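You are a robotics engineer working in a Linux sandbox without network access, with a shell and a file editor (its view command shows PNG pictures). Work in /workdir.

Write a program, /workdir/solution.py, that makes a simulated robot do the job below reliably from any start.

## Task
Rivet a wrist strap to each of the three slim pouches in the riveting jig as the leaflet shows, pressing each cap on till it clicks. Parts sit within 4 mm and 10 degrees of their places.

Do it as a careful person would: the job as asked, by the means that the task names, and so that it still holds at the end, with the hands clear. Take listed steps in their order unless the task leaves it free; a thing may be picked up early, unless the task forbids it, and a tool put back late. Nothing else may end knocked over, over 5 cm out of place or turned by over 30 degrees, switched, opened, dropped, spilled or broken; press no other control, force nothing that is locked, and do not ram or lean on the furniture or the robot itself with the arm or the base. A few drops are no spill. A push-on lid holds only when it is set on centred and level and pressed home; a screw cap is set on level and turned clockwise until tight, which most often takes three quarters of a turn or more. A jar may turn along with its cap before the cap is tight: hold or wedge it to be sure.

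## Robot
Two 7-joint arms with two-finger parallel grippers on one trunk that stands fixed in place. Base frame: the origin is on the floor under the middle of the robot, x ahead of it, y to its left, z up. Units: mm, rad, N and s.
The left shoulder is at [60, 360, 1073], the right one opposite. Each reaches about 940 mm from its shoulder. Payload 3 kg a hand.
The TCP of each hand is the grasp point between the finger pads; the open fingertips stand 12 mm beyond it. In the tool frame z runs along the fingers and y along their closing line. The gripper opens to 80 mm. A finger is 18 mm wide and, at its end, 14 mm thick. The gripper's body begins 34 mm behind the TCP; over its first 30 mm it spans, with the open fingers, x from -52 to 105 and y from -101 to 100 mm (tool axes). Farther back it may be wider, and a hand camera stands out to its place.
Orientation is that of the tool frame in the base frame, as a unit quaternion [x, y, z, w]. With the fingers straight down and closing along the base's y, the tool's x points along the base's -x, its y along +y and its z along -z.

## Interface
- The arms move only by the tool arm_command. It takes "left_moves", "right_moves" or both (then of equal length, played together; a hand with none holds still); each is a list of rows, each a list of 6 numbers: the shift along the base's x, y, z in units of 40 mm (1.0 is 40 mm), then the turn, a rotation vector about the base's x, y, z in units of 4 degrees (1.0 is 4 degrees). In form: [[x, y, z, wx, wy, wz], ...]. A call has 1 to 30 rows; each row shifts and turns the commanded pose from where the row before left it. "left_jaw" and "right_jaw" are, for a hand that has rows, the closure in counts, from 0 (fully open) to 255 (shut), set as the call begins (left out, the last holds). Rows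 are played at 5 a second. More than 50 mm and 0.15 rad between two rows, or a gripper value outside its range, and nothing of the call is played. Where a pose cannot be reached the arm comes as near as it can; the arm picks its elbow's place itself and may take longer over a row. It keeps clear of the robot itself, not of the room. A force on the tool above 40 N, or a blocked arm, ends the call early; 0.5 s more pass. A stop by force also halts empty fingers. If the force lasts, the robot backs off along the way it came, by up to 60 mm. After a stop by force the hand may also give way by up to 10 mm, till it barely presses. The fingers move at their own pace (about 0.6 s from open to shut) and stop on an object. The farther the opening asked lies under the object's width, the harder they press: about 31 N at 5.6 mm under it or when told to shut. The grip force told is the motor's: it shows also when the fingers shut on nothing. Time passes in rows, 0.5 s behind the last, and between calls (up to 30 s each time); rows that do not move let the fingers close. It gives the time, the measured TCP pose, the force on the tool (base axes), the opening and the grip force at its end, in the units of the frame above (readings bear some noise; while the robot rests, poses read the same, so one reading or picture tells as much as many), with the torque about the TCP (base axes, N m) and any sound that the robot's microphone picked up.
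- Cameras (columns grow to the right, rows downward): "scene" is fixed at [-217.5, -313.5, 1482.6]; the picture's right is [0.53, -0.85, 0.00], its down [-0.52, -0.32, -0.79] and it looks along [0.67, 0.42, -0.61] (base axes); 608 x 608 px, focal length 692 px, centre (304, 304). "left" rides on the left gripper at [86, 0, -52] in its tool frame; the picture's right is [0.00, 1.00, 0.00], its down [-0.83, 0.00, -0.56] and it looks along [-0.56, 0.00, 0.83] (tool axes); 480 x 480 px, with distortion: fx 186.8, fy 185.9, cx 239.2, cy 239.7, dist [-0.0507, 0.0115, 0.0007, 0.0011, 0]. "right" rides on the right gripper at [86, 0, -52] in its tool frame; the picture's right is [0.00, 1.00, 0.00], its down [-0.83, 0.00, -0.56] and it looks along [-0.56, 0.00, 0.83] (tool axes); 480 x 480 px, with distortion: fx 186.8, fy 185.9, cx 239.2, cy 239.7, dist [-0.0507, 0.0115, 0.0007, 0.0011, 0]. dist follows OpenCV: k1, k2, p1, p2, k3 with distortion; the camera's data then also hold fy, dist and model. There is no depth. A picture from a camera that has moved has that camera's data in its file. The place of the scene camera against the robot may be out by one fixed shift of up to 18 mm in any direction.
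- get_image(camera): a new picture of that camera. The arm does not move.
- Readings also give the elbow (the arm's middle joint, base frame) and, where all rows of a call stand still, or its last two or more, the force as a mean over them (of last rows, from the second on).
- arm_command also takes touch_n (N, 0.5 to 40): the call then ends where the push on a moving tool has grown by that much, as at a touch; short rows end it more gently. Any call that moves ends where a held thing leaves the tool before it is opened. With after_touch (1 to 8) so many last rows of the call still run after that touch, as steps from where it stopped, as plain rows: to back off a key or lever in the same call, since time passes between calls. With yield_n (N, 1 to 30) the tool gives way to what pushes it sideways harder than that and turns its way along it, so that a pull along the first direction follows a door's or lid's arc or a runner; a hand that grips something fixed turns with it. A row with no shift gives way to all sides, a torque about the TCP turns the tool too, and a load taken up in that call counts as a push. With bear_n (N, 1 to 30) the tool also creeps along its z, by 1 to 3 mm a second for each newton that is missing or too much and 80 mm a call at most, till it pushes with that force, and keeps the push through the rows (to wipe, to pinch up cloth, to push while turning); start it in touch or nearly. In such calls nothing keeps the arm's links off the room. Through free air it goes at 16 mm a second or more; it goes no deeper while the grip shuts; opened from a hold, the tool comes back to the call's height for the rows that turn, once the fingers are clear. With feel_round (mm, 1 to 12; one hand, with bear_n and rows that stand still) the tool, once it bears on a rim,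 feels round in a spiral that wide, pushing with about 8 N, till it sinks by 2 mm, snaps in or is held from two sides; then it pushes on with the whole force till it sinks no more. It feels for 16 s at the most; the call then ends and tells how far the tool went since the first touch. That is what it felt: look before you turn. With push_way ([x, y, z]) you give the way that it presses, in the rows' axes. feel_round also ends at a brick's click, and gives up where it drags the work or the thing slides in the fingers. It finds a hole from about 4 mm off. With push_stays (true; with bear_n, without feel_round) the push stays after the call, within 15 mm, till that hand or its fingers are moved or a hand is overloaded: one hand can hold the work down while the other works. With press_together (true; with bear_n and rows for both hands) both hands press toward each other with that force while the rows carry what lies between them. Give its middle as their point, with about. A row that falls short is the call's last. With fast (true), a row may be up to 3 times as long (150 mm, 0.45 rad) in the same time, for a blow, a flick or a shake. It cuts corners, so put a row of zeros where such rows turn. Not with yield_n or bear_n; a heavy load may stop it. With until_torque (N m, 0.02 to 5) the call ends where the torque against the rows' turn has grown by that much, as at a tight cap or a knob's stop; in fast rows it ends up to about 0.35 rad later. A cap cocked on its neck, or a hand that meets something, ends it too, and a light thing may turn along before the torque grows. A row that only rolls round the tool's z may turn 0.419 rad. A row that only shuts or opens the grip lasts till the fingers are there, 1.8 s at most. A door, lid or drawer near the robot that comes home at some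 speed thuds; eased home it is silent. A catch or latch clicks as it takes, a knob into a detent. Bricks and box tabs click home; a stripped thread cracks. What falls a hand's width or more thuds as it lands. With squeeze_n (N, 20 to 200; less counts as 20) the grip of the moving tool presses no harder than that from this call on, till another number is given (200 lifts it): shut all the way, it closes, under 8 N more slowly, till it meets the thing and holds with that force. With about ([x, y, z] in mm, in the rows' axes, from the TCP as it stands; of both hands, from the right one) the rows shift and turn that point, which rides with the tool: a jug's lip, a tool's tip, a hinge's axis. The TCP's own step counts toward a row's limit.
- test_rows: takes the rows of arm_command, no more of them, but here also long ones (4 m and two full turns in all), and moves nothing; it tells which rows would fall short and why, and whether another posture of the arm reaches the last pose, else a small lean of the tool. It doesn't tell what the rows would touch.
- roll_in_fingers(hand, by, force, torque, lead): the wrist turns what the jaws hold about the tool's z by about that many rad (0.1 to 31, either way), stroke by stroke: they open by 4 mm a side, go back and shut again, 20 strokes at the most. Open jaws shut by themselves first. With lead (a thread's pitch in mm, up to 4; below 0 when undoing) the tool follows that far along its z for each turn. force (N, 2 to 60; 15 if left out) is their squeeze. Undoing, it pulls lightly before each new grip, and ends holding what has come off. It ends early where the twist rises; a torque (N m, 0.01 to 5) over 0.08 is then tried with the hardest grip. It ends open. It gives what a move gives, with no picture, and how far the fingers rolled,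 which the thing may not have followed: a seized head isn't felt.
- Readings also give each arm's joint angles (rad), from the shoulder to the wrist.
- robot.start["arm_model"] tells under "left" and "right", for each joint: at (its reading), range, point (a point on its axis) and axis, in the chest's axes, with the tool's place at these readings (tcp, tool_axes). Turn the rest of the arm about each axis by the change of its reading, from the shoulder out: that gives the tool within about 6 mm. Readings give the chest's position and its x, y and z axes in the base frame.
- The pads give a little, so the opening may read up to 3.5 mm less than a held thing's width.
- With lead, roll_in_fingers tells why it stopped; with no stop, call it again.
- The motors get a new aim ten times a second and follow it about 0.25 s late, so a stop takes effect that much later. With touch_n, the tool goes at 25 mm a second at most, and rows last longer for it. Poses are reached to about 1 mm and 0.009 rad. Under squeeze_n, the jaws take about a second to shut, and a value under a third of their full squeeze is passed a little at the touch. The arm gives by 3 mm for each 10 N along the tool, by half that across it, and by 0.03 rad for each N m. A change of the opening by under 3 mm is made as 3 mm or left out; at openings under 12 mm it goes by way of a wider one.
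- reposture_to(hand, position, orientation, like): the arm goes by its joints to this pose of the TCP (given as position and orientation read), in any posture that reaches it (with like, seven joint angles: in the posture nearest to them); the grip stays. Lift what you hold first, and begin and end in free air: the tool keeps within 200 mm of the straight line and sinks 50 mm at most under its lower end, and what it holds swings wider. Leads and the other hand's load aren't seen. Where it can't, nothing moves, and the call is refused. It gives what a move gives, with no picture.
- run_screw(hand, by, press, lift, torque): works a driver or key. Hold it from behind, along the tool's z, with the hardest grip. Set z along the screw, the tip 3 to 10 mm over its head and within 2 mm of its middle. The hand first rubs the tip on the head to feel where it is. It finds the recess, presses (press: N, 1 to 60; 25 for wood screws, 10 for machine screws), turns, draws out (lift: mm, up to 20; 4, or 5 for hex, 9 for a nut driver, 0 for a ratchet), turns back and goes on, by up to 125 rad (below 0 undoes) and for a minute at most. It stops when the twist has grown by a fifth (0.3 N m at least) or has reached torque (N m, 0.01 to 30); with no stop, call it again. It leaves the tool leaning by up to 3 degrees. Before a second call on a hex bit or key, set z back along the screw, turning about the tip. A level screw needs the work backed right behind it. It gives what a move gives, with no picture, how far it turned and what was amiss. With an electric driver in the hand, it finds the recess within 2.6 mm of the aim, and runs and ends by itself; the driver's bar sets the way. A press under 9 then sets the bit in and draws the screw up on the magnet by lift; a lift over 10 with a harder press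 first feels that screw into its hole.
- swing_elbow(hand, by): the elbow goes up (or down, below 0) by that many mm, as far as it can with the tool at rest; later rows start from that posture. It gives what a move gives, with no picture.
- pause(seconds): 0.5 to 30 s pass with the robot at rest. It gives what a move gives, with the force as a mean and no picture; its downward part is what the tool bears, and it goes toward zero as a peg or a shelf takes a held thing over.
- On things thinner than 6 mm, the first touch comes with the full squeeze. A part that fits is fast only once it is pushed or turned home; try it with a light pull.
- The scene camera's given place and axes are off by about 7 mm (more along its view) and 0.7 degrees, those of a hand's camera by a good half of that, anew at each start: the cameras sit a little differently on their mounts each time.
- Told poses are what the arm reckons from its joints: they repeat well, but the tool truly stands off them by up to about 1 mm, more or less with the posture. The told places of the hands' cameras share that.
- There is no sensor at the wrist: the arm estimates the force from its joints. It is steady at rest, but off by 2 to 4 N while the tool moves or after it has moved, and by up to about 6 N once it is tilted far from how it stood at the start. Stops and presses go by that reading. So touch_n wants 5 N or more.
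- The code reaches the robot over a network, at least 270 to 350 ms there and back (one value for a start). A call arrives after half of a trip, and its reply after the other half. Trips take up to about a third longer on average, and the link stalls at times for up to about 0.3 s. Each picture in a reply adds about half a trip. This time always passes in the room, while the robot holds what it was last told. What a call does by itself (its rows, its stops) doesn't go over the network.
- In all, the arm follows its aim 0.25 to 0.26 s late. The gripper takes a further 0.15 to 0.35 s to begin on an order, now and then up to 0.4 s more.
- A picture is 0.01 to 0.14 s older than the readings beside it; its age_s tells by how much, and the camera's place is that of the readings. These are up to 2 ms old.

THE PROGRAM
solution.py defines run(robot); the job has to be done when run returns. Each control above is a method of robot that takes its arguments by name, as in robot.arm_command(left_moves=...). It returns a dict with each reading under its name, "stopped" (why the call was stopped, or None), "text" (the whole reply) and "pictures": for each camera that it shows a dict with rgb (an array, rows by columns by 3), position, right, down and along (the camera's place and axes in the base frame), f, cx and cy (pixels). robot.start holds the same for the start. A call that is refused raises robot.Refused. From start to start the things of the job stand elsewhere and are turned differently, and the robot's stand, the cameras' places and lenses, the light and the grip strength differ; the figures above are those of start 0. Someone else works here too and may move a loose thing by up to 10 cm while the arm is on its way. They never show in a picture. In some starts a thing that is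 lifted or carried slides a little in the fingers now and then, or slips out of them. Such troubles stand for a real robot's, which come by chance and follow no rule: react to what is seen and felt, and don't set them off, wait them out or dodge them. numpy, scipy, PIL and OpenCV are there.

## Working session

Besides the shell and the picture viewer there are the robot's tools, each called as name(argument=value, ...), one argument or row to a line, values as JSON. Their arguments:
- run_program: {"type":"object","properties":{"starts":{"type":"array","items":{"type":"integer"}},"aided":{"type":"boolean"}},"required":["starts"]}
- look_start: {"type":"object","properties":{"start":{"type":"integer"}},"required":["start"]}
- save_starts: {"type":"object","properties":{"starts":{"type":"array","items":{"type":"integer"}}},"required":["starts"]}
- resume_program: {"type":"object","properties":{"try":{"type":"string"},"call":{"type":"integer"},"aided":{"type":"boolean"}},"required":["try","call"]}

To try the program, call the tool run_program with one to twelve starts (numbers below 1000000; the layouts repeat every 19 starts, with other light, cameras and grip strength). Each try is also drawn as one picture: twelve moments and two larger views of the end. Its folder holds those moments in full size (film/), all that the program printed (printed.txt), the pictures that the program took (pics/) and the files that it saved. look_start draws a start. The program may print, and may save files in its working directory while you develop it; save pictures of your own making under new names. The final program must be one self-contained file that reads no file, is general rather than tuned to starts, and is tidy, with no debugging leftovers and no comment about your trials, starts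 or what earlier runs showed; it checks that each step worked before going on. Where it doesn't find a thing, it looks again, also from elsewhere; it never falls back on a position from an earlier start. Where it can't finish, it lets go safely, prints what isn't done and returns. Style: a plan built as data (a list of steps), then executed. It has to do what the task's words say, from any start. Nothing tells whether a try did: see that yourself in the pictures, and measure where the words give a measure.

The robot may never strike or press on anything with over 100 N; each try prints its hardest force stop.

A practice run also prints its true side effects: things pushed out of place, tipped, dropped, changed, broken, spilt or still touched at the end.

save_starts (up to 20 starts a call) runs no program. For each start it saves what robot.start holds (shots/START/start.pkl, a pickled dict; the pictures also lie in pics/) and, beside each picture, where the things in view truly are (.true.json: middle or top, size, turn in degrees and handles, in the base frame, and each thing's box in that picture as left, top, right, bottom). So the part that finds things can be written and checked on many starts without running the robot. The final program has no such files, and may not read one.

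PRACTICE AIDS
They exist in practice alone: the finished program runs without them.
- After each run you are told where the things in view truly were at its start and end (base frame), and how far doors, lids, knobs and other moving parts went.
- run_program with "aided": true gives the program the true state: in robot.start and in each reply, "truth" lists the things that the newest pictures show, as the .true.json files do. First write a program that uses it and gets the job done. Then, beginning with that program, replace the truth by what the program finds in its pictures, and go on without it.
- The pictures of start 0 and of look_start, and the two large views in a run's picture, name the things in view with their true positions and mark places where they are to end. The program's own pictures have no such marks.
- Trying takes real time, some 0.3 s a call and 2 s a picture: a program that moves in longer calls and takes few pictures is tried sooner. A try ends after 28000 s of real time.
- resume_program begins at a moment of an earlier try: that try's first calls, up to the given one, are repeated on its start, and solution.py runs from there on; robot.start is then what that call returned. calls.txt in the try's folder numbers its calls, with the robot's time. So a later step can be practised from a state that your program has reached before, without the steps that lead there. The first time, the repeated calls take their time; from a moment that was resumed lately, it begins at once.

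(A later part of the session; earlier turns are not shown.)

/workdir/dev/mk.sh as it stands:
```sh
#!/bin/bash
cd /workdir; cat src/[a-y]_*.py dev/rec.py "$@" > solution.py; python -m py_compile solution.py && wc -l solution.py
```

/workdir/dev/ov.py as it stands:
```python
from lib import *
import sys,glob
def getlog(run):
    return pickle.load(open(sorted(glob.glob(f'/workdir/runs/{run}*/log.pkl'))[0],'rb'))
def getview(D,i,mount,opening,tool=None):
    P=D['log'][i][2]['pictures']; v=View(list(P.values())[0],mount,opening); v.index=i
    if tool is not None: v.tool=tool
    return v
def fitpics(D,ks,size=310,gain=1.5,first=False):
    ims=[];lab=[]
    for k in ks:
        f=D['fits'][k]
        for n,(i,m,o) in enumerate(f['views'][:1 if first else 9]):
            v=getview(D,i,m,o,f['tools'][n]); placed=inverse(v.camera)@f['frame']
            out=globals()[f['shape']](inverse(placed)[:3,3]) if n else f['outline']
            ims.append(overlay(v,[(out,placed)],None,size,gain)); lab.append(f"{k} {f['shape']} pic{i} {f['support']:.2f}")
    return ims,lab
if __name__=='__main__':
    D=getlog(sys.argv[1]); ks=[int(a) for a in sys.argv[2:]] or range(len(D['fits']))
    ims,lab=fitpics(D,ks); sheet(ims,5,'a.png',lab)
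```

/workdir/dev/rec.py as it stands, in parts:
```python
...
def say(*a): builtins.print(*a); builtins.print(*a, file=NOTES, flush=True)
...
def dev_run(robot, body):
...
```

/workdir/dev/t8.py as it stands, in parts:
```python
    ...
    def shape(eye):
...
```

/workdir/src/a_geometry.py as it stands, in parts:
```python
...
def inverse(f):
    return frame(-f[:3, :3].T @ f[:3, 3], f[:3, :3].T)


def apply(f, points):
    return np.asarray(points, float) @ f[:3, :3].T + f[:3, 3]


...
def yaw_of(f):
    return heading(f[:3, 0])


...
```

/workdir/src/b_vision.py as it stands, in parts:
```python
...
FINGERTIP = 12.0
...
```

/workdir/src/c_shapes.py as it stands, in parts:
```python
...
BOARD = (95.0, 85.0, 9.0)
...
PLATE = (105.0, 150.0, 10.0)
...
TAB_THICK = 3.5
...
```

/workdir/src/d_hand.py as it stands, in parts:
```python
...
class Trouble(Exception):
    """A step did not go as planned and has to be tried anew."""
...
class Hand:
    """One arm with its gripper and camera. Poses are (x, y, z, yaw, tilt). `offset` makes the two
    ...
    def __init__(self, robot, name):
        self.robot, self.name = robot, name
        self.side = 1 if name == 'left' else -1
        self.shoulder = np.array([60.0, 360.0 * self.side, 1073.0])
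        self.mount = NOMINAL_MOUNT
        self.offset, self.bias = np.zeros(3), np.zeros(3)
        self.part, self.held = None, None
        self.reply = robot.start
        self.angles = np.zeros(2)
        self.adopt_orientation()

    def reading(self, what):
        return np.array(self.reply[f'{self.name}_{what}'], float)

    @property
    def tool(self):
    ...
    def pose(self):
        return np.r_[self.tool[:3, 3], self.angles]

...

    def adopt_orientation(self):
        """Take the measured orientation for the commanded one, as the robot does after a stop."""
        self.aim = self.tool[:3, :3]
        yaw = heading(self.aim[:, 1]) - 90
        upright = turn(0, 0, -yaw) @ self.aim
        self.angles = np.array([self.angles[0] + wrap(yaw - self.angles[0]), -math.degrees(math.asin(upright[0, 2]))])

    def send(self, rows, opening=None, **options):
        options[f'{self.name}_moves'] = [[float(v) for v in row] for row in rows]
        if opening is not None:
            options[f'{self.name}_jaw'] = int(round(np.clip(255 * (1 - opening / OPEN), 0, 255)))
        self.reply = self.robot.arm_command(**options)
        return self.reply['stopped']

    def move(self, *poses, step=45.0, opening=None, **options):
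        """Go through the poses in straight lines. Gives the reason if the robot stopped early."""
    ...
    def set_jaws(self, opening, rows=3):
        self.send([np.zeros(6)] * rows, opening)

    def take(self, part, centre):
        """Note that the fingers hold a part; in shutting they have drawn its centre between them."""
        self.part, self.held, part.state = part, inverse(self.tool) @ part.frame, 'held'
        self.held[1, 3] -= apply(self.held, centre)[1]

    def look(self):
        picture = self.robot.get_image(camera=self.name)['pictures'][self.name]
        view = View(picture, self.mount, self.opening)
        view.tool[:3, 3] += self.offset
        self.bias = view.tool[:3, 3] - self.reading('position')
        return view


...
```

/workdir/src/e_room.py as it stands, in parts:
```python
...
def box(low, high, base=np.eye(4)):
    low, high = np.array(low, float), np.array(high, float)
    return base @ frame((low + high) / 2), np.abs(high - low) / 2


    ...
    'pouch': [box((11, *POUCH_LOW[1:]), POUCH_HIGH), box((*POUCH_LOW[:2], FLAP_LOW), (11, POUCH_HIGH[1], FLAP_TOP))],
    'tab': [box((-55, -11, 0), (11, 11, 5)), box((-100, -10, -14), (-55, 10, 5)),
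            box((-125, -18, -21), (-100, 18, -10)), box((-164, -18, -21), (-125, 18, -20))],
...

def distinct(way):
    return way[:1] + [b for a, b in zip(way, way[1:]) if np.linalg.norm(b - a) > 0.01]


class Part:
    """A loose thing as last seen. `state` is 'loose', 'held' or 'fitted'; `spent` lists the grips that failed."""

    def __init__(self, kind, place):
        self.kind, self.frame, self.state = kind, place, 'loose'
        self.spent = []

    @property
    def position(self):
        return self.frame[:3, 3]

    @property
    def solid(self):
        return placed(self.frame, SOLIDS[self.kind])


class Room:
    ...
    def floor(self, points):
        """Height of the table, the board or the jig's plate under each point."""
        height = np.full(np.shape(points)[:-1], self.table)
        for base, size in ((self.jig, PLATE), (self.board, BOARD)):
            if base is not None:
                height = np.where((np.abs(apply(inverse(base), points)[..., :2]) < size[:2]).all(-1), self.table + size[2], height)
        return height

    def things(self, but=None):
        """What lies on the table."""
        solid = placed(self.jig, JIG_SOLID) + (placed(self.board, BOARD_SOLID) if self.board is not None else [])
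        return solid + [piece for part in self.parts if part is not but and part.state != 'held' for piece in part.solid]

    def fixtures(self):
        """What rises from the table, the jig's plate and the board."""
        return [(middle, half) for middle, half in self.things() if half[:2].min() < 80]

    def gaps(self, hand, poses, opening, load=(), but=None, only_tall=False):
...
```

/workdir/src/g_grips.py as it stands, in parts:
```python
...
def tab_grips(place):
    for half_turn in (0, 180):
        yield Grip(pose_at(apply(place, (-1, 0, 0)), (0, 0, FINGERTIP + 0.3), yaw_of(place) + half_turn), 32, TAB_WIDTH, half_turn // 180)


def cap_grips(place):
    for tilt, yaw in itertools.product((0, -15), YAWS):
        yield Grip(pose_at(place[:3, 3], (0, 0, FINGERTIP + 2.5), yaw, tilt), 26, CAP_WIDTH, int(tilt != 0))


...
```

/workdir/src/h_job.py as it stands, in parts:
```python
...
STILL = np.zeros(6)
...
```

```bash
cd /workdir; cat runs/017*/notes.txt | tail -150; ls start0/pics; ls
```

```text
  #131 t=246.8 l [395.5, 739.4, 754.7] F [0.5, -0.7, 2.1] w 46.3 {'left_jaw': 255}  
  #132 t=248.2 l [395.1, 739.6, 795.4] F [0.2, -1.0, 0.5] w 46.3   
  #133 t=253.0 l [490.4, 180.1, 793.7] F [0.0, -0.7, 1.4] w 46.3   
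  fit67 post_shape pics [134] at [418.86 170.32 756.85] yaw -0.0 lean 0.0 moved [0.57 0.01 0.  ] support 0.63
  fit68 <lambda> pics [134] at [434.57 170.73 777.74] yaw 0.7 lean 2.6 moved [ 0.21  1.12 -1.13] support 0.62
  #135 t=255.0 l [474.2, 179.2, 787.4] F [1.7, 0.5, 1.0] w 46.3   
  #136 t=258.7 l [475.6, 178.1, 764.8] F [1.4, -0.4, 2.3] w 46.3 {'touch_n': 6} stopped in row 13 (left hand): the force on the tool changed by as much as was asked; the commanded pose now lies on the row's line, as far along as t 
pouch height -1.273294077108858
  #137 t=260.6 l [475.6, 178.1, 764.8] F [1.7, -0.5, 2.7] w 70.2 {'left_jaw': 32}  
  #138 t=262.2 l [475.1, 178.5, 795.1] F [-0.4, 0.5, -0.4] w 70.2   
  fit69 pouch_shape pics [139] at [419.95 169.69 750.05] yaw 0.1 lean 0.0 moved [ 1.09 -0.63  0.  ] support 0.53
== lay a strap tab over the left post (call 140)
  #140 t=264.6 l [368.4, 9.7, 792.3] F [0.6, 0.9, 1.1] w 32.2 {'left_jaw': 153}  
  fit70 tab_shape pics [141] at [368.87  10.5  761.05] yaw 4.1 lean 0.0 moved [0.71 0.04 0.  ] support 0.78
  #142 t=267.1 l [368.4, 10.5, 772.6] F [-0.7, -0.9, 1.4] w 32.2 {'touch_n': 8}  
  #143 t=269.3 l [368.2, 10.4, 772.7] F [-0.8, -0.9, 1.4] w 20.8 {'left_jaw': 255}  
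  #144 t=270.6 l [367.9, 11.0, 812.6] F [0.1, 0.0, -0.6] w 20.8   
  #145 t=273.9 l [418.6, 339.6, 814.4] F [-0.4, -0.7, 1.1] w 20.8   
  #146 t=275.1 l [418.3, 340.4, 796.1] F [1.0, -0.7, 1.4] w 20.8   
  fit71 bare_stem_shape pics [147] at [418.99 359.73 756.85] yaw -0.0 lean 0.0 moved [-0.13 -0.46 -0.  ] support 1.00
  fit72 tab_shape pics [147] at [418.98 340.3  784.61] yaw 0.1 lean 0.3 moved [-0.4  -0.01  0.  ] support 0.55
  #148 t=277.1 l [418.8, 359.8, 787.6] F [-0.3, -1.2, 0.9] w 20.8   
  #149 t=280.3 l [418.4, 359.6, 774.6] F [-0.7, 1.2, 1.8] w 20.8 {'touch_n': 6} stopped in row 12 (left hand): the force on the tool changed by as much as was asked; the commanded pose now lies on the row's line, as far along as t 
tab height 0.555727151021415
  #150 t=282.2 l [418.4, 359.6, 774.7] F [-0.8, 0.8, 1.2] w 33.8 {'left_jaw': 147}  
  #151 t=283.9 l [418.3, 359.8, 799.6] F [-0.1, -1.3, -0.2] w 33.8   
  fit73 tab_shape pics [152] at [419.01 359.51 762.55] yaw -0.6 lean 0.0 moved [ 0.02 -0.22 -0.  ] support 0.37
== lay a strap tab over the middle post (call 153)
  #153 t=287.8 l [372.7, -38.6, 791.9] F [0.5, -1.1, 1.1] w 30.9 {'left_jaw': 153}  
  fit74 tab_shape pics [154] at [371.99 -39.56 761.05] yaw 3.7 lean 0.0 moved [ 0.5  -0.13  0.  ] support 0.76
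  #155 t=291.0 l [370.6, -40.4, 772.6] F [0.6, 0.1, 2.0] w 30.9 {'touch_n': 8}  
  #156 t=293.1 l [370.7, -40.4, 772.6] F [0.6, -0.1, 2.0] w 20.8 {'left_jaw': 255}  
  #157 t=294.4 l [370.7, -41.0, 812.7] F [-0.3, 0.0, -0.5] w 20.8   
  #158 t=297.4 l [417.8, 245.1, 814.2] F [0.1, -1.6, -0.2] w 20.8   
  #159 t=298.7 l [417.6, 245.2, 795.9] F [1.0, -0.1, 1.4] w 20.8   
  fit75 bare_stem_shape pics [160] at [419.01 264.63 756.85] yaw -0.0 lean 0.0 moved [-0.28 -0.75 -0.  ] support 0.88
  fit76 tab_shape pics [160] at [419.09 245.4  783.96] yaw -0.8 lean 0.4 moved [ 0.15  0.   -0.01] support 0.64
  #161 t=300.7 l [416.8, 264.3, 788.3] F [1.0, -2.1, 1.2] w 20.8   
  #162 t=303.9 l [418.8, 264.7, 774.7] F [-0.2, -0.4, 2.3] w 20.8 {'touch_n': 6} stopped in row 12 (left hand): the force on the tool changed by as much as was asked; the commanded pose now lies on the row's line, as far along as t 
tab height 0.20781621032836028
  #163 t=305.8 l [418.8, 264.7, 774.9] F [-0.5, -0.3, 2.0] w 33.8 {'left_jaw': 147}  
  #164 t=307.4 l [418.2, 264.4, 799.2] F [-1.0, -0.6, -0.1] w 33.8   
  fit77 tab_shape pics [165] at [420.03 264.54 762.55] yaw -0.1 lean 0.0 moved [ 1.02 -0.09  0.  ] support 0.34
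== lay a strap tab over the right post (call 166)
  #166 t=310.9 l [330.6, 559.5, 1000.0] F [0.2, -1.5, 1.0] w 33.8   
  #167 t=315.0 r [376.6, -90.7, 793.5] F [0.1, -1.0, 0.0] w 32.5 {'right_jaw': 153}  
  fit78 tab_shape pics [168] at [374.29 -89.49 761.05] yaw 3.3 lean 0.0 moved [-0.53 -0.17 -0.  ] support 0.95
  #169 t=318.2 r [373.6, -89.5, 773.0] F [0.3, -0.5, 1.0] w 32.5 {'touch_n': 8}  
  #170 t=320.2 r [373.6, -89.5, 773.0] F [0.2, -0.4, 1.0] w 20.8 {'right_jaw': 255}  
  #171 t=321.7 r [373.3, -89.2, 812.7] F [-1.2, -0.5, 0.7] w 20.8   
  #172 t=324.4 r [417.6, 151.5, 814.0] F [-1.4, -1.5, 1.4] w 20.8   
  #173 t=325.6 r [417.3, 149.9, 797.0] F [0.0, -0.2, -0.2] w 20.8   
  fit79 bare_stem_shape pics [174] at [418.76 169.86 756.85] yaw -0.0 lean 0.0 moved [ 0.47 -0.44  0.  ] support 0.92
  fit80 tab_shape pics [174] at [417.38 150.21 785.35] yaw 0.1 lean 0.2 moved [-0.47  0.29  0.  ] support 0.61
  #175 t=327.6 r [419.3, 170.4, 788.3] F [0.6, -1.8, 0.4] w 20.8   
  #176 t=331.1 r [419.2, 169.8, 775.3] F [0.7, -1.0, 0.6] w 20.8 {'touch_n': 6} stopped in row 12 (right hand): the force on the tool changed by as much as was asked; the commanded pose now lies on the row's line, as far along as  
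tab height 1.0944620528493942
  #177 t=332.8 r [419.1, 169.8, 775.4] F [0.4, -0.8, 0.1] w 33.8 {'right_jaw': 147}  
  #178 t=334.5 r [419.2, 168.7, 799.9] F [-0.9, -1.0, -0.8] w 33.8   
  fit81 tab_shape pics [179] at [419.52 169.3  762.55] yaw -0.7 lean 0.0 moved [ 0.76 -0.56  0.  ] support 0.36
== set a cap on the left post (call 180)
  #180 t=339.3 r [330.2, -559.5, 1000.4] F [0.7, -0.2, 0.6] w 33.8   
  #181 t=343.8 l [465.1, 16.3, 792.2] F [-0.5, -0.5, 0.2] w 25.7 {'left_jaw': 172}  
  fit82 cap_shape pics [182] at [464.24  16.47 759.05] yaw 3.8 lean 0.0 moved [ 0.49 -0.37 -0.  ] support 0.93
  #183 t=346.9 l [464.2, 16.0, 773.2] F [1.3, -1.0, 1.9] w 25.7 {'touch_n': 8}  
  #184 t=349.0 l [464.2, 16.0, 773.2] F [1.3, -1.0, 1.9] w 11.7 {'left_jaw': 255}  
  #185 t=350.2 l [463.8, 16.7, 793.9] F [-0.7, -0.2, -0.2] w 11.7   
  #186 t=353.5 l [423.4, 360.2, 799.9] F [0.3, -2.8, 0.7] w 11.7   
  fit83 bare_stem_shape pics [187] at [418.75 359.42 756.85] yaw -0.0 lean 0.0 moved [-0.37 -0.78 -0.  ] support 1.00
  fit84 cap_shape pics [187] at [424.53 359.75 785.72] yaw 3.7 lean 0.1 moved [ 1.2  -0.39  0.  ] support 1.00
  #188 t=355.5 l [417.5, 359.4, 789.0] F [0.5, 0.8, 2.7] w 11.7   
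  #189 t=357.9 l [417.6, 359.1, 785.2] F [0.1, -0.2, 2.6] w 11.7 {'touch_n': 5} stopped in row 7 (left hand): the force on the tool changed by as much as was asked; the commanded pose now lies on the row's line, as far along as th 
cap height 4.96200384884412
  #190 t=375.3 l [418.3, 359.5, 778.9] F [1.4, -0.3, 7.5] w 11.2 {'bear_n': 6, 'feel_round': 3}  {'the left tool went since ': '[0.3, 0.3, -6.1]'}
cap height -1.3306121757999563
  #191 t=378.0 l [418.4, 359.6, 779.3] F [1.5, -0.7, 1.1] w 26.3 {'left_jaw': 172}  
  #192 t=379.3 l [418.5, 359.7, 793.4] F [-0.3, -0.4, -0.3] w 26.3   
  fit85 cap_shape pics [193] at [417.37 358.42 764.72] yaw 0.0 lean 0.0 moved [-2.12 -0.6  -0.  ] support 0.68
== press the left cap till it clicks (call 194)
  #194 t=381.4 l [417.4, 358.8, 790.4] F [1.3, -0.3, 1.2] w 0.0 {'left_jaw': 255}  
  #195 t=382.9 l [417.4, 358.8, 790.5] F [1.3, -0.4, 1.1] w 0.0 {'left_jaw': 255}  
  #196 t=385.1 l [417.4, 358.8, 787.0] F [0.7, -0.2, 3.1] w 0.0 {'touch_n': 5} stopped in row 7 (left hand): the force on the tool changed by as much as was asked; the commanded pose now lies on the row's line, as far along as th 
press touch 47.27968039554548
  #197 t=386.3 l [417.7, 358.7, 786.6] F [0.6, -0.3, 7.0] w 0.0   
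  #198 t=387.6 l [417.8, 358.5, 786.6] F [0.1, 0.6, 10.7] w 0.0   
  #199 t=388.9 l [418.1, 358.7, 786.4] F [-0.1, 0.2, 14.8] w 0.0   
  #200 t=390.1 l [417.9, 358.5, 785.5] F [-0.8, 0.1, 16.6] w 0.0   {'heard': 'snap'}
pressed True 6.0 [-0.8  0.1 16.6]
  #201 t=391.8 l [417.0, 358.6, 802.4] F [0.8, 0.4, 0.0] w 0.0   
  #202 t=393.7 l [417.2, 358.7, 802.4] F [0.9, 0.4, 0.2] w 29.9 {'left_jaw': 159}  
== set a cap on the middle post (call 204)
  #204 t=397.7 l [468.3, -33.4, 791.5] F [0.2, -0.4, 1.4] w 26.0 {'left_jaw': 172}  
  fit86 cap_shape pics [205] at [467.6  -33.39 759.05] yaw 3.8 lean 0.0 moved [ 0.52 -0.34 -0.  ] support 1.00
  #206 t=400.9 l [467.7, -33.2, 773.4] F [0.0, -0.2, 1.7] w 26.0 {'touch_n': 8}  
  #207 t=402.9 l [467.7, -33.2, 773.4] F [0.0, -0.2, 1.6] w 11.7 {'left_jaw': 255}  
  #208 t=404.0 l [467.1, -33.0, 795.1] F [1.3, -0.6, 1.1] w 11.7   
  #209 t=407.1 l [423.2, 264.5, 800.4] F [0.9, -2.3, 0.8] w 11.7   
  fit87 bare_stem_shape pics [210] at [418.59 264.61 756.85] yaw -0.0 lean 0.0 moved [-0.71 -0.77 -0.  ] support 0.94
  fit88 cap_shape pics [210] at [423.58 264.21 785.96] yaw 3.7 lean 0.1 moved [ 0.36 -0.42  0.  ] support 1.00
  #211 t=409.1 l [418.5, 264.6, 789.4] F [0.7, 0.4, 2.5] w 11.7   
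  #212 t=412.0 l [418.9, 264.6, 782.4] F [0.8, 0.6, 3.3] w 11.7 {'touch_n': 5} stopped in row 10 (left hand): the force on the tool changed by as much as was asked; the commanded pose now lies on the row's line, as far along as t 
cap height 1.9057947181960344
  #213 t=413.7 l [418.9, 264.6, 782.4] F [0.6, 0.3, 2.0] w 25.7 {'left_jaw': 172}  
  #214 t=415.0 l [419.0, 264.4, 798.2] F [0.4, 0.4, -0.9] w 25.7   
  fit89 cap_shape pics [215] at [419.01 264.69 767.96] yaw 0.0 lean 0.0 moved [-0.26  0.41  0.  ] support 1.00
== press the middle cap till it clicks (call 216)
  #216 t=417.2 l [418.7, 264.3, 793.5] F [0.9, -0.4, 1.4] w 0.0 {'left_jaw': 255}  
  #217 t=418.7 l [418.7, 264.3, 793.5] F [0.8, -0.4, 1.5] w 0.0 {'left_jaw': 255}  
  #218 t=421.6 l [419.9, 264.6, 787.0] F [0.4, -1.1, 3.3] w 0.0 {'touch_n': 5} stopped in row 10 (left hand): the force on the tool changed by as much as was asked; the commanded pose now lies on the row's line, as far along as t 
press touch 46.9498422070194
  #219 t=422.8 l [420.2, 264.4, 786.6] F [-0.1, -1.1, 6.9] w 0.0   
  #220 t=424.1 l [420.4, 264.2, 786.4] F [0.3, -0.9, 10.2] w 0.0   
  #221 t=425.3 l [420.2, 264.5, 785.4] F [1.0, -0.4, 11.7] w 0.0   {'heard': 'snap'}
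pressed True 4.5 [ 1.  -0.4 11.7]
  #222 t=427.0 l [420.1, 264.7, 802.4] F [0.6, -1.1, 0.6] w 0.0   
  #223 t=428.9 l [420.1, 264.6, 802.5] F [0.6, -1.2, 0.5] w 29.9 {'left_jaw': 159}  
== set a cap on the right post (call 225)
  #225 t=432.7 l [471.8, -82.0, 791.2] F [-0.5, -0.6, 0.5] w 26.0 {'left_jaw': 172}  
  fit90 cap_shape pics [226] at [470.9  -83.16 759.05] yaw 3.8 lean 0.0 moved [ 0.49 -0.21 -0.  ] support 1.00
  #227 t=435.9 l [470.9, -83.9, 774.2] F [-0.8, 0.4, 1.1] w 26.0 {'touch_n': 8}  
  #228 t=437.9 l [470.9, -83.9, 774.2] F [-0.4, 0.2, 1.0] w 11.7 {'left_jaw': 255}  
  #229 t=439.0 l [471.5, -83.7, 794.5] F [0.1, -1.1, -0.6] w 11.7   
  #230 t=441.7 l [421.2, 169.7, 801.3] F [-1.2, -0.6, -0.3] w 11.7   
  fit91 bare_stem_shape pics [231] at [418.99 169.96 756.85] yaw -0.0 lean 0.0 moved [ 0.7  -0.35  0.  ] support 0.78
  fit92 cap_shape pics [231] at [421.86 169.68 786.23] yaw 3.7 lean 0.1 moved [ 0.38 -0.21  0.  ] support 0.94
  #232 t=443.5 l [418.9, 170.5, 790.2] F [0.5, -0.5, 1.3] w 11.7   
  #233 t=445.8 l [418.8, 169.9, 785.6] F [0.3, -0.3, 2.0] w 11.7 {'touch_n': 5} stopped in row 7 (left hand): the force on the tool changed by as much as was asked; the commanded pose now lies on the row's line, as far along as th 
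cap height 4.483387954590057
  #234 t=463.6 l [420.3, 171.9, 780.0] F [-3.5, -4.4, 8.8] w 11.2 {'bear_n': 6, 'feel_round': 3}  {'the left tool went since ': '[1.9, 2.0, -2.6]'}
cap height -1.1199596281830964
  #235 t=466.3 l [420.1, 171.6, 780.4] F [-0.1, -0.1, 1.0] w 26.3 {'left_jaw': 172}  
  #236 t=467.6 l [420.4, 173.2, 793.6] F [1.0, -0.4, -0.5] w 26.3   
  fit93 cap_shape pics [237] at [423.83 170.49 764.93] yaw 0.0 lean 0.0 moved [ 2.91 -1.31  0.  ] support 0.74
== press the right cap till it clicks (call 238)
  #238 t=469.8 l [424.7, 170.5, 791.2] F [-0.5, -0.3, 1.1] w 0.0 {'left_jaw': 255}  
  #239 t=471.2 l [424.7, 170.5, 791.2] F [-0.5, -0.3, 1.1] w 0.0 {'left_jaw': 255}  
  #240 t=473.7 l [425.3, 170.5, 787.1] F [0.2, -0.3, 3.2] w 0.0 {'touch_n': 5} stopped in row 8 (left hand): the force on the tool changed by as much as was asked; the commanded pose now lies on the row's line, as far along as th 
press touch 47.10101489098565
  #241 t=474.9 l [425.5, 170.2, 786.7] F [0.2, -0.4, 6.7] w 0.0   
  #242 t=476.2 l [425.3, 169.7, 786.4] F [0.2, 0.3, 10.5] w 0.0   
  #243 t=477.4 l [425.5, 169.7, 786.3] F [0.1, 0.5, 12.9] w 0.0   
  #244 t=478.7 l [425.8, 169.6, 786.1] F [-0.8, 1.1, 18.6] w 0.0   
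  #245 t=479.9 l [425.4, 169.6, 785.3] F [-0.8, 2.2, 19.3] w 0.0   {'heard': 'snap'}
pressed True 7.5 [-0.8  2.2 19.3]
  #246 t=481.8 l [424.8, 170.1, 802.5] F [0.5, -0.6, 1.1] w 0.0   
  #247 t=483.6 l [424.9, 170.2, 802.5] F [0.3, -0.4, 1.1] w 29.9 {'left_jaw': 159}  
== clear the hands (call 249)
  #249 t=487.8 l [331.7, 558.9, 999.9] F [-0.5, -0.1, 2.0] w 29.9   
[250] All three straps are riveted.
calls 250 pictures 65 sim 487.8 real 495
000_left.json
000_left.png
000_right.json
000_right.png
000_scene.json
000_scene.png
__pycache__
dev
pics
runs
shots
solution.py
src
start0
tmp
```

View /workdir/start0/pics/000_scene.png

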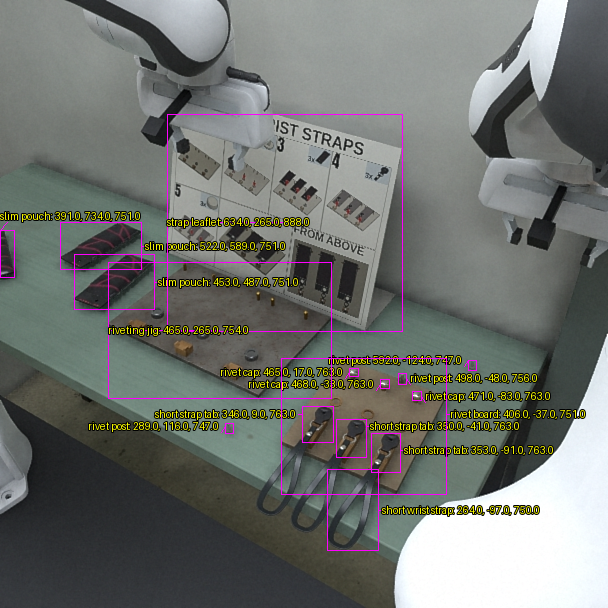

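```bash
cd /workdir; cat dev/lib.py; python dev/ov.py 017 83 84 85 87 88 89 91 92 93 73 77 81 71 72 67 2>&1 | tail -3
```

```text
import glob as _g
for _f in sorted(_g.glob('/workdir/src/[a-y]_*.py')):
    exec(compile(open(_f).read(), _f, 'exec'))
import pickle
from view import *
np.set_printoptions(precision=2,suppress=True,linewidth=200)
def overlay(view, items, box=None, s=5, gain=1.5, pad=12):
    marks=[]
    for k,(outline,placed) in enumerate(items):
        uv,n=trace(view,outline,placed)
        ok=view.shows(uv)
        marks+= [(u,v,[(255,0,0),(0,255,0),(255,255,0),(0,255,255)][k%4] if o else (255,0,255)) for (u,v),o in zip(uv,ok)]
    if box is None:
        a=np.array([m[:2] for m in marks]); c=(a.min(0)+a.max(0))/2; r=int((a.max(0)-a.min(0)).max()/2+pad)
        box=(int(c[0]-r),int(c[1]-r),int(c[0]+r),int(c[1]+r))
        if s>50: s=s/(2*r)
    import view as V
    return V.grid(view.rgb,box,s,gain,0,marks)
grid=lambda *r: np.array(list(itertools.product(*r)),float)
def ray(v,u,w):
    K=np.array([[v.focal[0],0,v.centre[0]],[0,v.focal[1],v.centre[1]],[0,0,1.]])
    n=cv2.undistortPointsIter(np.array([[[u,w]]],float),K,np.array(v.dist),None,None,(3,30,1e-9))[0,0]
    return v.camera[:3,3],unit(v.camera[:3,:3]@np.r_[n,1])
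def onplane(v,u,w,axis,val):
    o,d=ray(v,u,w); return o+d*(val-o[axis])/d[axis]
def cross2(a,b):
    (o,d),(p,e)=a,b; t=np.linalg.solve(np.c_[d[:2],-e[:2]],(p-o)[:2]); return (o+d*t[0])[:2]
```

View /workdir/tmp/a.png

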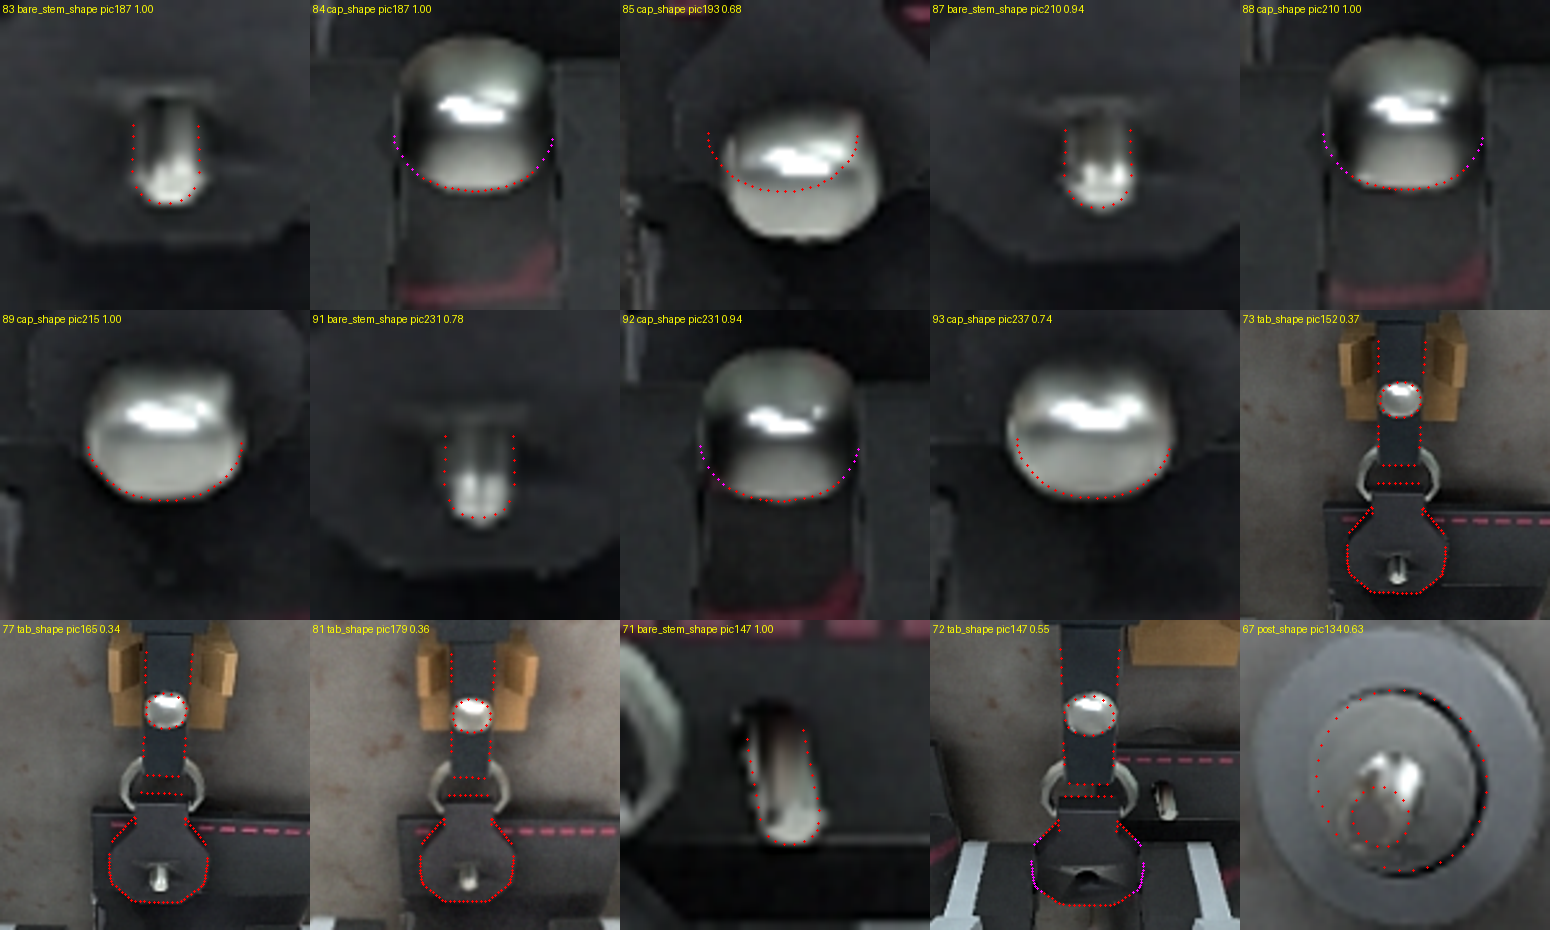

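```bash
cd /workdir; cat > dev/e30.py <<'EOF'
def body(r):
    r.verbose = False
    h = Hand(r, 'left')
    h.angles = np.array([0.0, 0.0])
    goal = np.array([418.3, 359.6])
    for touch in (8,):
        for dx, dy in [(0,0),(.7,0),(1.4,0),(2.1,0),(-.7,0),(-1.4,0),(-2.1,0),(0,.7),(0,1.4),(0,2.1),(0,-.7),(0,-1.4),(0,-2.1),(1,1),(-1,1),(1,-1),(-1,-1),(0,0),(2.8,0),(-2.8,0),(0,0)]:
            g = goal + (dx, dy)
            h.move(np.r_[g, 792, 0, 0], step=6)
            h.move(np.r_[g, 788, 0, 0], step=2)
            a = h.pose[:3].copy()
            s = h.move(np.r_[g, 778, 0, 0], step=1, touch_n=touch)
            say(touch, (dx, dy), 'hover', a - np.r_[goal, 782.4], 'end', h.pose[:3] - np.r_[goal, 782.4], 'F', h.reading('force'), 'w', h.opening, bool(s))
            h.send([(0, 0, 4 / 40, 0, 0, 0)] * 3)
    h.look()
def run(robot): dev_run(robot, body)
EOF
dev/mk.sh dev/e30.py; sed -n 184,189p runs/017_start0/calls.txt | cut -c1-200
```

```text
1621 solution.py
184 349.0 s arm_command
185 350.2 s arm_command
186 353.5 s arm_command
187 353.9 s get_image
188 355.5 s arm_command
189 357.9 s arm_command
```

resume_program(
  try="017_start0",
  call=186,
  aided=true,
)

```text
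start 0: the program ran to its end; ended at 492 s after 85 calls; force stops 0; side effects: riv cap0 is still touched; picture: runs/018_start0/film.png
truly, at the start (base frame, mm): rivet post middle [289.0, 116.0, 747.0], turned -100.0 degrees; slim pouch middle [453.0, 487.0, 751.0], turned -175.0 degrees; short strap tab middle [346.0, 9.0, 763.0], turned -176.0 degrees; rivet post middle [592.0, -124.0, 747.0], turned 124.0 degrees; slim pouch middle [522.0, 589.0, 751.0], turned 176.0 degrees; short strap tab middle [350.0, -41.0, 763.0], turned -176.0 degrees; rivet post middle [498.0, -48.0, 756.0], turned -77.0 degrees; slim pouch middle [391.0, 734.0, 751.0], turned 57.0 degrees; short strap tab middle [353.0, -91.0, 763.0], turned -176.0 degrees; rivet cap middle [465.0, 17.0, 763.0], turned -86.0 degrees; rivet cap middle [468.0, -33.0, 763.0], turned -86.0 degrees; rivet cap middle [471.0, -83.0, 763.0], turned -86.0 degrees; strap leaflet middle [634.0, 265.0, 888.0], turned -90.0 degrees; riveting jig middle [465.0, 265.0, 754.0], turned -90.0 degrees; rivet board middle [406.0, -37.0, 751.0], turned -86.0 degrees; short wrist strap middle [264.0, -97.0, 750.0]
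truly, at the end (base frame, mm): rivet post middle [420.0, 360.0, 764.0], turned -94.0 degrees; slim pouch middle [482.0, 370.0, 761.0], turned 180.0 degrees; short strap tab middle [397.0, 360.0, 765.0], turned -180.0 degrees; slim pouch middle [482.0, 276.0, 761.0], turned 179.0 degrees; short strap tab middle [398.0, 265.0, 765.0], turned -180.0 degrees; rivet post middle [420.0, 265.0, 764.0], turned -76.0 degrees; slim pouch middle [483.0, 180.0, 761.0], turned 180.0 degrees; short strap tab middle [398.0, 170.0, 765.0], turned -180.0 degrees; rivet cap middle [418.0, 359.0, 786.0], turned -70.0 degrees; rivet cap middle [468.0, -33.0, 763.0], turned -86.0 degrees; rivet cap middle [471.0, -83.0, 763.0], turned -86.0 degrees; riveting jig middle [465.0, 265.0, 754.0], turned -90.0 degrees; short wrist strap middle [308.0, 359.0, 752.0]; short wrist strap middle [308.0, 264.0, 752.0]; short wrist strap middle [309.0, 169.0, 752.0]; strap leaflet middle [634.0, 265.0, 888.0], turned -90.0 degrees
8 (0, 0) hover [ 0.  -0.6  6.1] end [ 0.5  0.9 -0.4] F [ 0.4 -0.3  3.5] w 11.7 True
8 (0.7, 0) hover [ 0.7 -0.7  5.6] end [1.3 0.1 2.6] F [-0.4 -0.8  1.1] w 11.7 True
8 (1.4, 0) hover [ 1.6 -0.2  5.8] end [1.8 0.1 2.6] F [0.5 0.  2.2] w 11.7 True
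8 (2.1, 0) hover [ 2.  -0.8  5.5] end [3.2 0.3 2.3] F [ 0.1 -0.7  2.2] w 11.7 True
8 (-0.7, 0) hover [-0.7 -0.7  5. ] end [ 0.  -0.3  2.3] F [-0.7 -1.6  2.1] w 11.7 True
8 (-1.4, 0) hover [-0.7  0.3  5.4] end [-0.8  0.4  2.1] F [ 0.3 -0.5  3.2] w 11.7 True
8 (-2.1, 0) hover [-2.7 -0.3  6.1] end [-1.8  0.1  1.3] F [-0.4 -0.1  1.8] w 11.4 True
8 (0, 0.7) hover [0.2 1.4 5.8] end [ 0.2  0.3 -1.5] F [ 0.5 -0.5  8.9] w 11.4 False
8 (0, 1.4) hover [0.  1.4 6.2] end [ 0.7  1.4 -1.5] F [0.2 0.6 5. ] w 11.4 True
8 (0, 2.1) hover [0.3 1.7 5.5] end [ 0.2  1.2 -1.4] F [ 0.5 -0.5  4.2] w 11.4 True
8 (0, -0.7) hover [-0.6 -0.5  6.3] end [ 1.2  0.  -1.4] F [-0.8  0.7  5.3] w 11.4 True
8 (0, -1.4) hover [-0.1 -1.3  5.5] end [ 0.9 -1.1  1.6] F [-0.6 -0.6  3.2] w 11.4 True
8 (0, -2.1) hover [-0.7 -2.5  6. ] end [ 0.2 -2.8  1.3] F [0.1 0.1 2.6] w 11.4 True
8 (1, 1) hover [1.2 2.1 6.1] end [ 1.4  0.5 -1.7] F [ 0.  -0.7  4.3] w 11.2 True
8 (-1, 1) hover [-1.9  0.6  4.6] end [-0.4  0.7  0.8] F [ 0.8 -0.3  3.1] w 11.2 True
8 (1, -1) hover [ 0.9 -0.4  5.8] end [ 0.9 -0.7 -1.5] F [-0.7  0.2  3.8] w 11.2 True
8 (-1, -1) hover [-1.2 -0.6  5.5] end [-0.7 -0.6  1. ] F [1.  0.1 3.3] w 11.2 True
8 (0, 0) hover [-0.2  0.3  5.4] end [-0.3  0.1 -1.5] F [ 1.3 -0.5  3.1] w 11.2 True
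8 (2.8, 0) hover [ 2.8 -0.2  5.6] end [3.2 0.  1.8] F [-0.5 -0.2  3.9] w 11.2 True
8 (-2.8, 0) hover [-2.5 -0.3  6. ] end [-2.2 -0.3  1. ] F [-0.3 -0.2  2.1] w 11.2 True
8 (0, 0) hover [-0.1  0.8  5.2] end [-0.1 -0.6  0.6] F [-0.2 -0.3  1.9] w 11.2 True
```

```bash
cd /workdir; cat > dev/e31.py <<'EOF'
def body(r):
    r.verbose = False
    h = Hand(r, 'left')
    h.angles = np.array([0.0, 0.0])
    h.move((464.2, 16.4, 771.0, 0, 0), step=5)
    h.set_jaws(0, 4); say('grip', h.pose, h.opening)
    z0 = h.pose[2] - 759.05 + 767.96
    h.move((464, 16, 800, 0, 0), (419, 360, 800, 0, 0), step=30)
    goal = np.array([419.2, 359.9])
    for n, (dx, dy) in enumerate([(0,0),(1.4,0),(-1.4,0),(0,1.4),(0,-1.4),(1.5,1.5),(-1.5,-1.5),(2.5,0),(-2.5,0),(0,0),(0,0)]):
            g = goal + (dx, dy)
            h.move(np.r_[g, z0 + 10, 0, 0], step=6)
            h.move(np.r_[g, z0 + 6, 0, 0], step=2)
            s = h.move(np.r_[g, z0 - 3, 0, 0], step=1, touch_n=5)
            say((dx, dy), 'end', h.pose[:3] - np.r_[goal, z0], 'F', h.reading('force'), 'w', h.opening, bool(s))
            if h.pose[2] - z0 > 1.5:
                t = h.reply['time_s']
                h.send([STILL] * 3, bear_n=5, feel_round=2.5)
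                say('    felt', round(h.reply['time_s'] - t, 1), h.pose[:3] - np.r_[goal, z0], 'F', h.reading('force'), 'w', h.opening, [v for k, v in h.reply.items() if 'since' in k], h.reply['stopped'])
            h.send([(0, 0, 4 / 40, 0, 0, 0)] * 3)
    h.look()
def run(robot): dev_run(robot, body)
EOF
dev/mk.sh dev/e31.py
```

```text
1627 solution.py
```

resume_program(
  try="017_start0",
  call=182,
)

```text
start 0: the program ran to its end; ended at 530 s after 55 calls; force stops 0; side effects: riv cap0 is still touched; picture: runs/019_start0/film.png
truly, at the start (base frame, mm): rivet post middle [289.0, 116.0, 747.0], turned -100.0 degrees; slim pouch middle [453.0, 487.0, 751.0], turned -175.0 degrees; short strap tab middle [346.0, 9.0, 763.0], turned -176.0 degrees; rivet post middle [592.0, -124.0, 747.0], turned 124.0 degrees; slim pouch middle [522.0, 589.0, 751.0], turned 176.0 degrees; short strap tab middle [350.0, -41.0, 763.0], turned -176.0 degrees; rivet post middle [498.0, -48.0, 756.0], turned -77.0 degrees; slim pouch middle [391.0, 734.0, 751.0], turned 57.0 degrees; short strap tab middle [353.0, -91.0, 763.0], turned -176.0 degrees; rivet cap middle [465.0, 17.0, 763.0], turned -86.0 degrees; rivet cap middle [468.0, -33.0, 763.0], turned -86.0 degrees; rivet cap middle [471.0, -83.0, 763.0], turned -86.0 degrees; strap leaflet middle [634.0, 265.0, 888.0], turned -90.0 degrees; riveting jig middle [465.0, 265.0, 754.0], turned -90.0 degrees; rivet board middle [406.0, -37.0, 751.0], turned -86.0 degrees; short wrist strap middle [264.0, -97.0, 750.0]
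truly, at the end (base frame, mm): rivet post middle [419.0, 360.0, 764.0], turned -8.0 degrees; slim pouch middle [482.0, 371.0, 761.0], turned -180.0 degrees; short strap tab middle [397.0, 360.0, 765.0], turned -180.0 degrees; slim pouch middle [482.0, 276.0, 761.0], turned 179.0 degrees; short strap tab middle [398.0, 265.0, 765.0], turned -180.0 degrees; rivet post middle [420.0, 265.0, 764.0], turned -76.0 degrees; slim pouch middle [483.0, 180.0, 761.0], turned 180.0 degrees; short strap tab middle [398.0, 170.0, 765.0], turned -180.0 degrees; rivet cap middle [419.0, 360.0, 784.0], turned -68.0 degrees; rivet cap middle [468.0, -33.0, 763.0], turned -86.0 degrees; rivet cap middle [471.0, -83.0, 763.0], turned -86.0 degrees; riveting jig middle [465.0, 265.0, 754.0], turned -90.0 degrees; short wrist strap middle [308.0, 360.0, 752.0]; short wrist strap middle [308.0, 264.0, 752.0]; short wrist strap middle [309.0, 169.0, 752.0]; strap leaflet middle [634.0, 265.0, 888.0], turned -90.0 degrees
grip [463.2  16.1 769.9   0.    0. ] 12.0
(0, 0) end [0.9  0.   3.19] F [0.  0.  3.3] w 12.0 True
    felt 17.4 [-1.    0.4  -0.11] F [ 2.8 -0.6  4.9] w 11.4 [[-2.0, 0.2, -3.2]] None
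(1.4, 0) end [ 1.5  -0.2   3.29] F [ 0.8 -0.1  1.8] w 11.4 True
    felt 17.5 [ 1.3  -0.6  -0.41] F [-0.6 -1.5  7.1] w 11.2 [[-0.8, -0.1, -3.3]] None
(-1.4, 0) end [-1.7   0.7   3.39] F [-1.  -0.4  3.7] w 11.2 True
    felt 17.0 [-1.2  -1.    0.79] F [ 1.3 -0.3  1.5] w 11.4 [[0.5, -1.4, -2.6]] stopped in row 3 (left hand): it sank and bears again, or is held from two sides; the commanded pose is now the measured one
(0, 1.4) end [ 0.7   0.9  -0.01] F [-0.4 -1.1  3.4] w 11.4 True
(0, -1.4) end [-0.1  -1.8   3.29] F [ 0.5 -0.4  2.4] w 11.2 True
    felt 13.3 [0.2  2.   0.89] F [ 0.7 -3.6  2.8] w 11.2 [[0.1, 3.9, -2.0]] stopped in row 3 (left hand): it sank and bears again, or is held from two sides; the commanded pose is now the measured one
(1.5, 1.5) end [ 1.7   0.7  -0.01] F [ 0.5 -0.4  3.4] w 11.2 True
(-1.5, -1.5) end [-0.8  -1.8   3.29] F [ 0.7 -0.7  2.5] w 11.2 True
    felt 17.5 [ 0.1  -1.1   3.19] F [-2.5 -0.8  6. ] w 11.4 [[0.8, 0.8, 0.0]] None
(2.5, 0) end [ 2.3  -0.6   3.09] F [ 1.1 -0.5  3. ] w 11.4 True
    felt 7.3 [0.5  2.   0.59] F [-0.1 -2.8  3.1] w 11.2 [[-2.2, 2.5, -2.4]] stopped in row 3 (left hand): it sank and bears again, or is held from two sides; the commanded pose is now the measured one
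(-2.5, 0) end [-2.4  -0.4   3.59] F [0.3 0.7 3.2] w 11.2 True
    felt 17.4 [-3.   -1.4   2.99] F [ 0.4 -1.   3.9] w 11.2 [[-0.6, -1.7, -0.3]] None
(0, 0) end [ 0.5  -0.1   0.09] F [-0.9 -0.9  2.7] w 11.2 True
(0, 0) end [-0.2   0.    0.09] F [0.3 1.1 2.4] w 11.2 True
```

```bash
cd /workdir; cp -r src tmp/src_v17; python - <<'EOF'
import re
def sub(path, a, b, n=1):
    s=open(path).read(); assert s.count(a)>=1, (path,a); s=s.replace(a,b) if n==0 else s.replace(a,b,n); open(path,'w').write(s)

# hand: notice a lost part
sub('src/d_hand.py', """        self.part, self.held = None, None
""", """        self.part, self.held, self.width = None, None, 0.0
""")
sub('src/d_hand.py', """    def adopt_orientation(self):""", """    @property
    def dropped(self):
        return self.part is not None and self.opening < self.width / 2

    def adopt_orientation(self):""")
sub('src/d_hand.py', """                self.adopt_orientation()
            if stopped:""", """                self.adopt_orientation()
            if self.part and stopped and 'left the tool' in stopped:
                self.set_jaws(0)
            if self.dropped:
                raise Trouble(f'the {self.part.kind} slipped out of the fingers')
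            if stopped:""")
sub('src/d_hand.py', """        self.part, self.held, part.state = part, inverse(self.tool) @ part.frame, 'held'
""", """        self.part, self.held, self.width, part.state = part, inverse(self.tool) @ part.frame, self.opening, 'held'
""")

sub('src/e_room.py', """    'tab': [box((-55, -11, 0), (11, 11, 5)), box((-100, -10, -14), (-55, 10, 5)),""",
 """    'tab': [box((-14, -11, 0), (11, 11, TAB_THICK)), box((-55, -9, 0), (-14, 9, 5)), box((-100, -10, -14), (-55, 10, 5)),""")
sub('src/e_room.py', """        \"\"\"Height of the table, the board or the jig's plate under each point.\"\"\"
        height = np.full(np.shape(points)[:-1], self.table)
        for base, size in ((self.jig, PLATE), (self.board, BOARD)):
            if base is not None:
                height = np.where((np.abs(apply(inverse(base), points)[..., :2]) < size[:2]).all(-1), self.table + size[2], height)
        return height
""", """        \"\"\"Height of the table, the board, the jig's plate or a pouch under each point.\"\"\"
        height = np.full(np.shape(points)[:-1], self.table)
        for middle, half in self.things():
            if is_floor(half):
                over = (np.abs(apply(inverse(middle), points)[..., :2]) < half[:2]).all(-1)
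                height = np.where(over, np.maximum(height, middle[2, 3] + half[2]), height)
        return height
""")
sub('src/e_room.py', """        \"\"\"What rises from the table, the jig's plate and the board.\"\"\"
        return [(middle, half) for middle, half in self.things() if half[:2].min() < 80]
""", """        \"\"\"The small things that rise from the floors.\"\"\"
        return [(middle, half) for middle, half in self.things() if not is_floor(half)]
""")
sub('src/e_room.py', """def distinct(way):""", """def is_floor(half):
    \"\"\"Whether a box of these half sizes is wide enough for parts to come to rest on.\"\"\"
    return half[:2].min() > 25


def distinct(way):""")

sub('src/g_grips.py', "(0, 0, FINGERTIP + 0.3), yaw_of(place) + half_turn)", "(0, 0, FINGERTIP + 0.6), yaw_of(place) + half_turn)")
sub('src/g_grips.py', "(0, 0, FINGERTIP + 2.5), yaw, tilt), 26", "(0, 0, FINGERTIP + 0.8 - tilt / 8), yaw, tilt), 26")
EOF
grep -n "def settle_pouch" -A8 src/f_finding.py
```

```text
173:def settle_pouch(views, guess):
174-    """Which way round a pouch lies whose middle is near this frame."""
175-    ends = [guess @ level(0, 0, 0, yaw) @ level(-POUCH_MIDDLE[0], -POUCH_MIDDLE[1], 0) for yaw in (0, 180)]
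176-    fits = [locate(views, pouch_shape, end, (3, 3, FIXED, FIXED, FIXED, 4), 6, (4, 3, 2, 1.5, 1.5)).frame for end in ends]
177-    return max((locate(views, flap_shape, end, (0.5, 0.5, FIXED, FIXED, FIXED, 0.5), 0, (1.5,)) for end in fits), key=lambda found: found.support)
```

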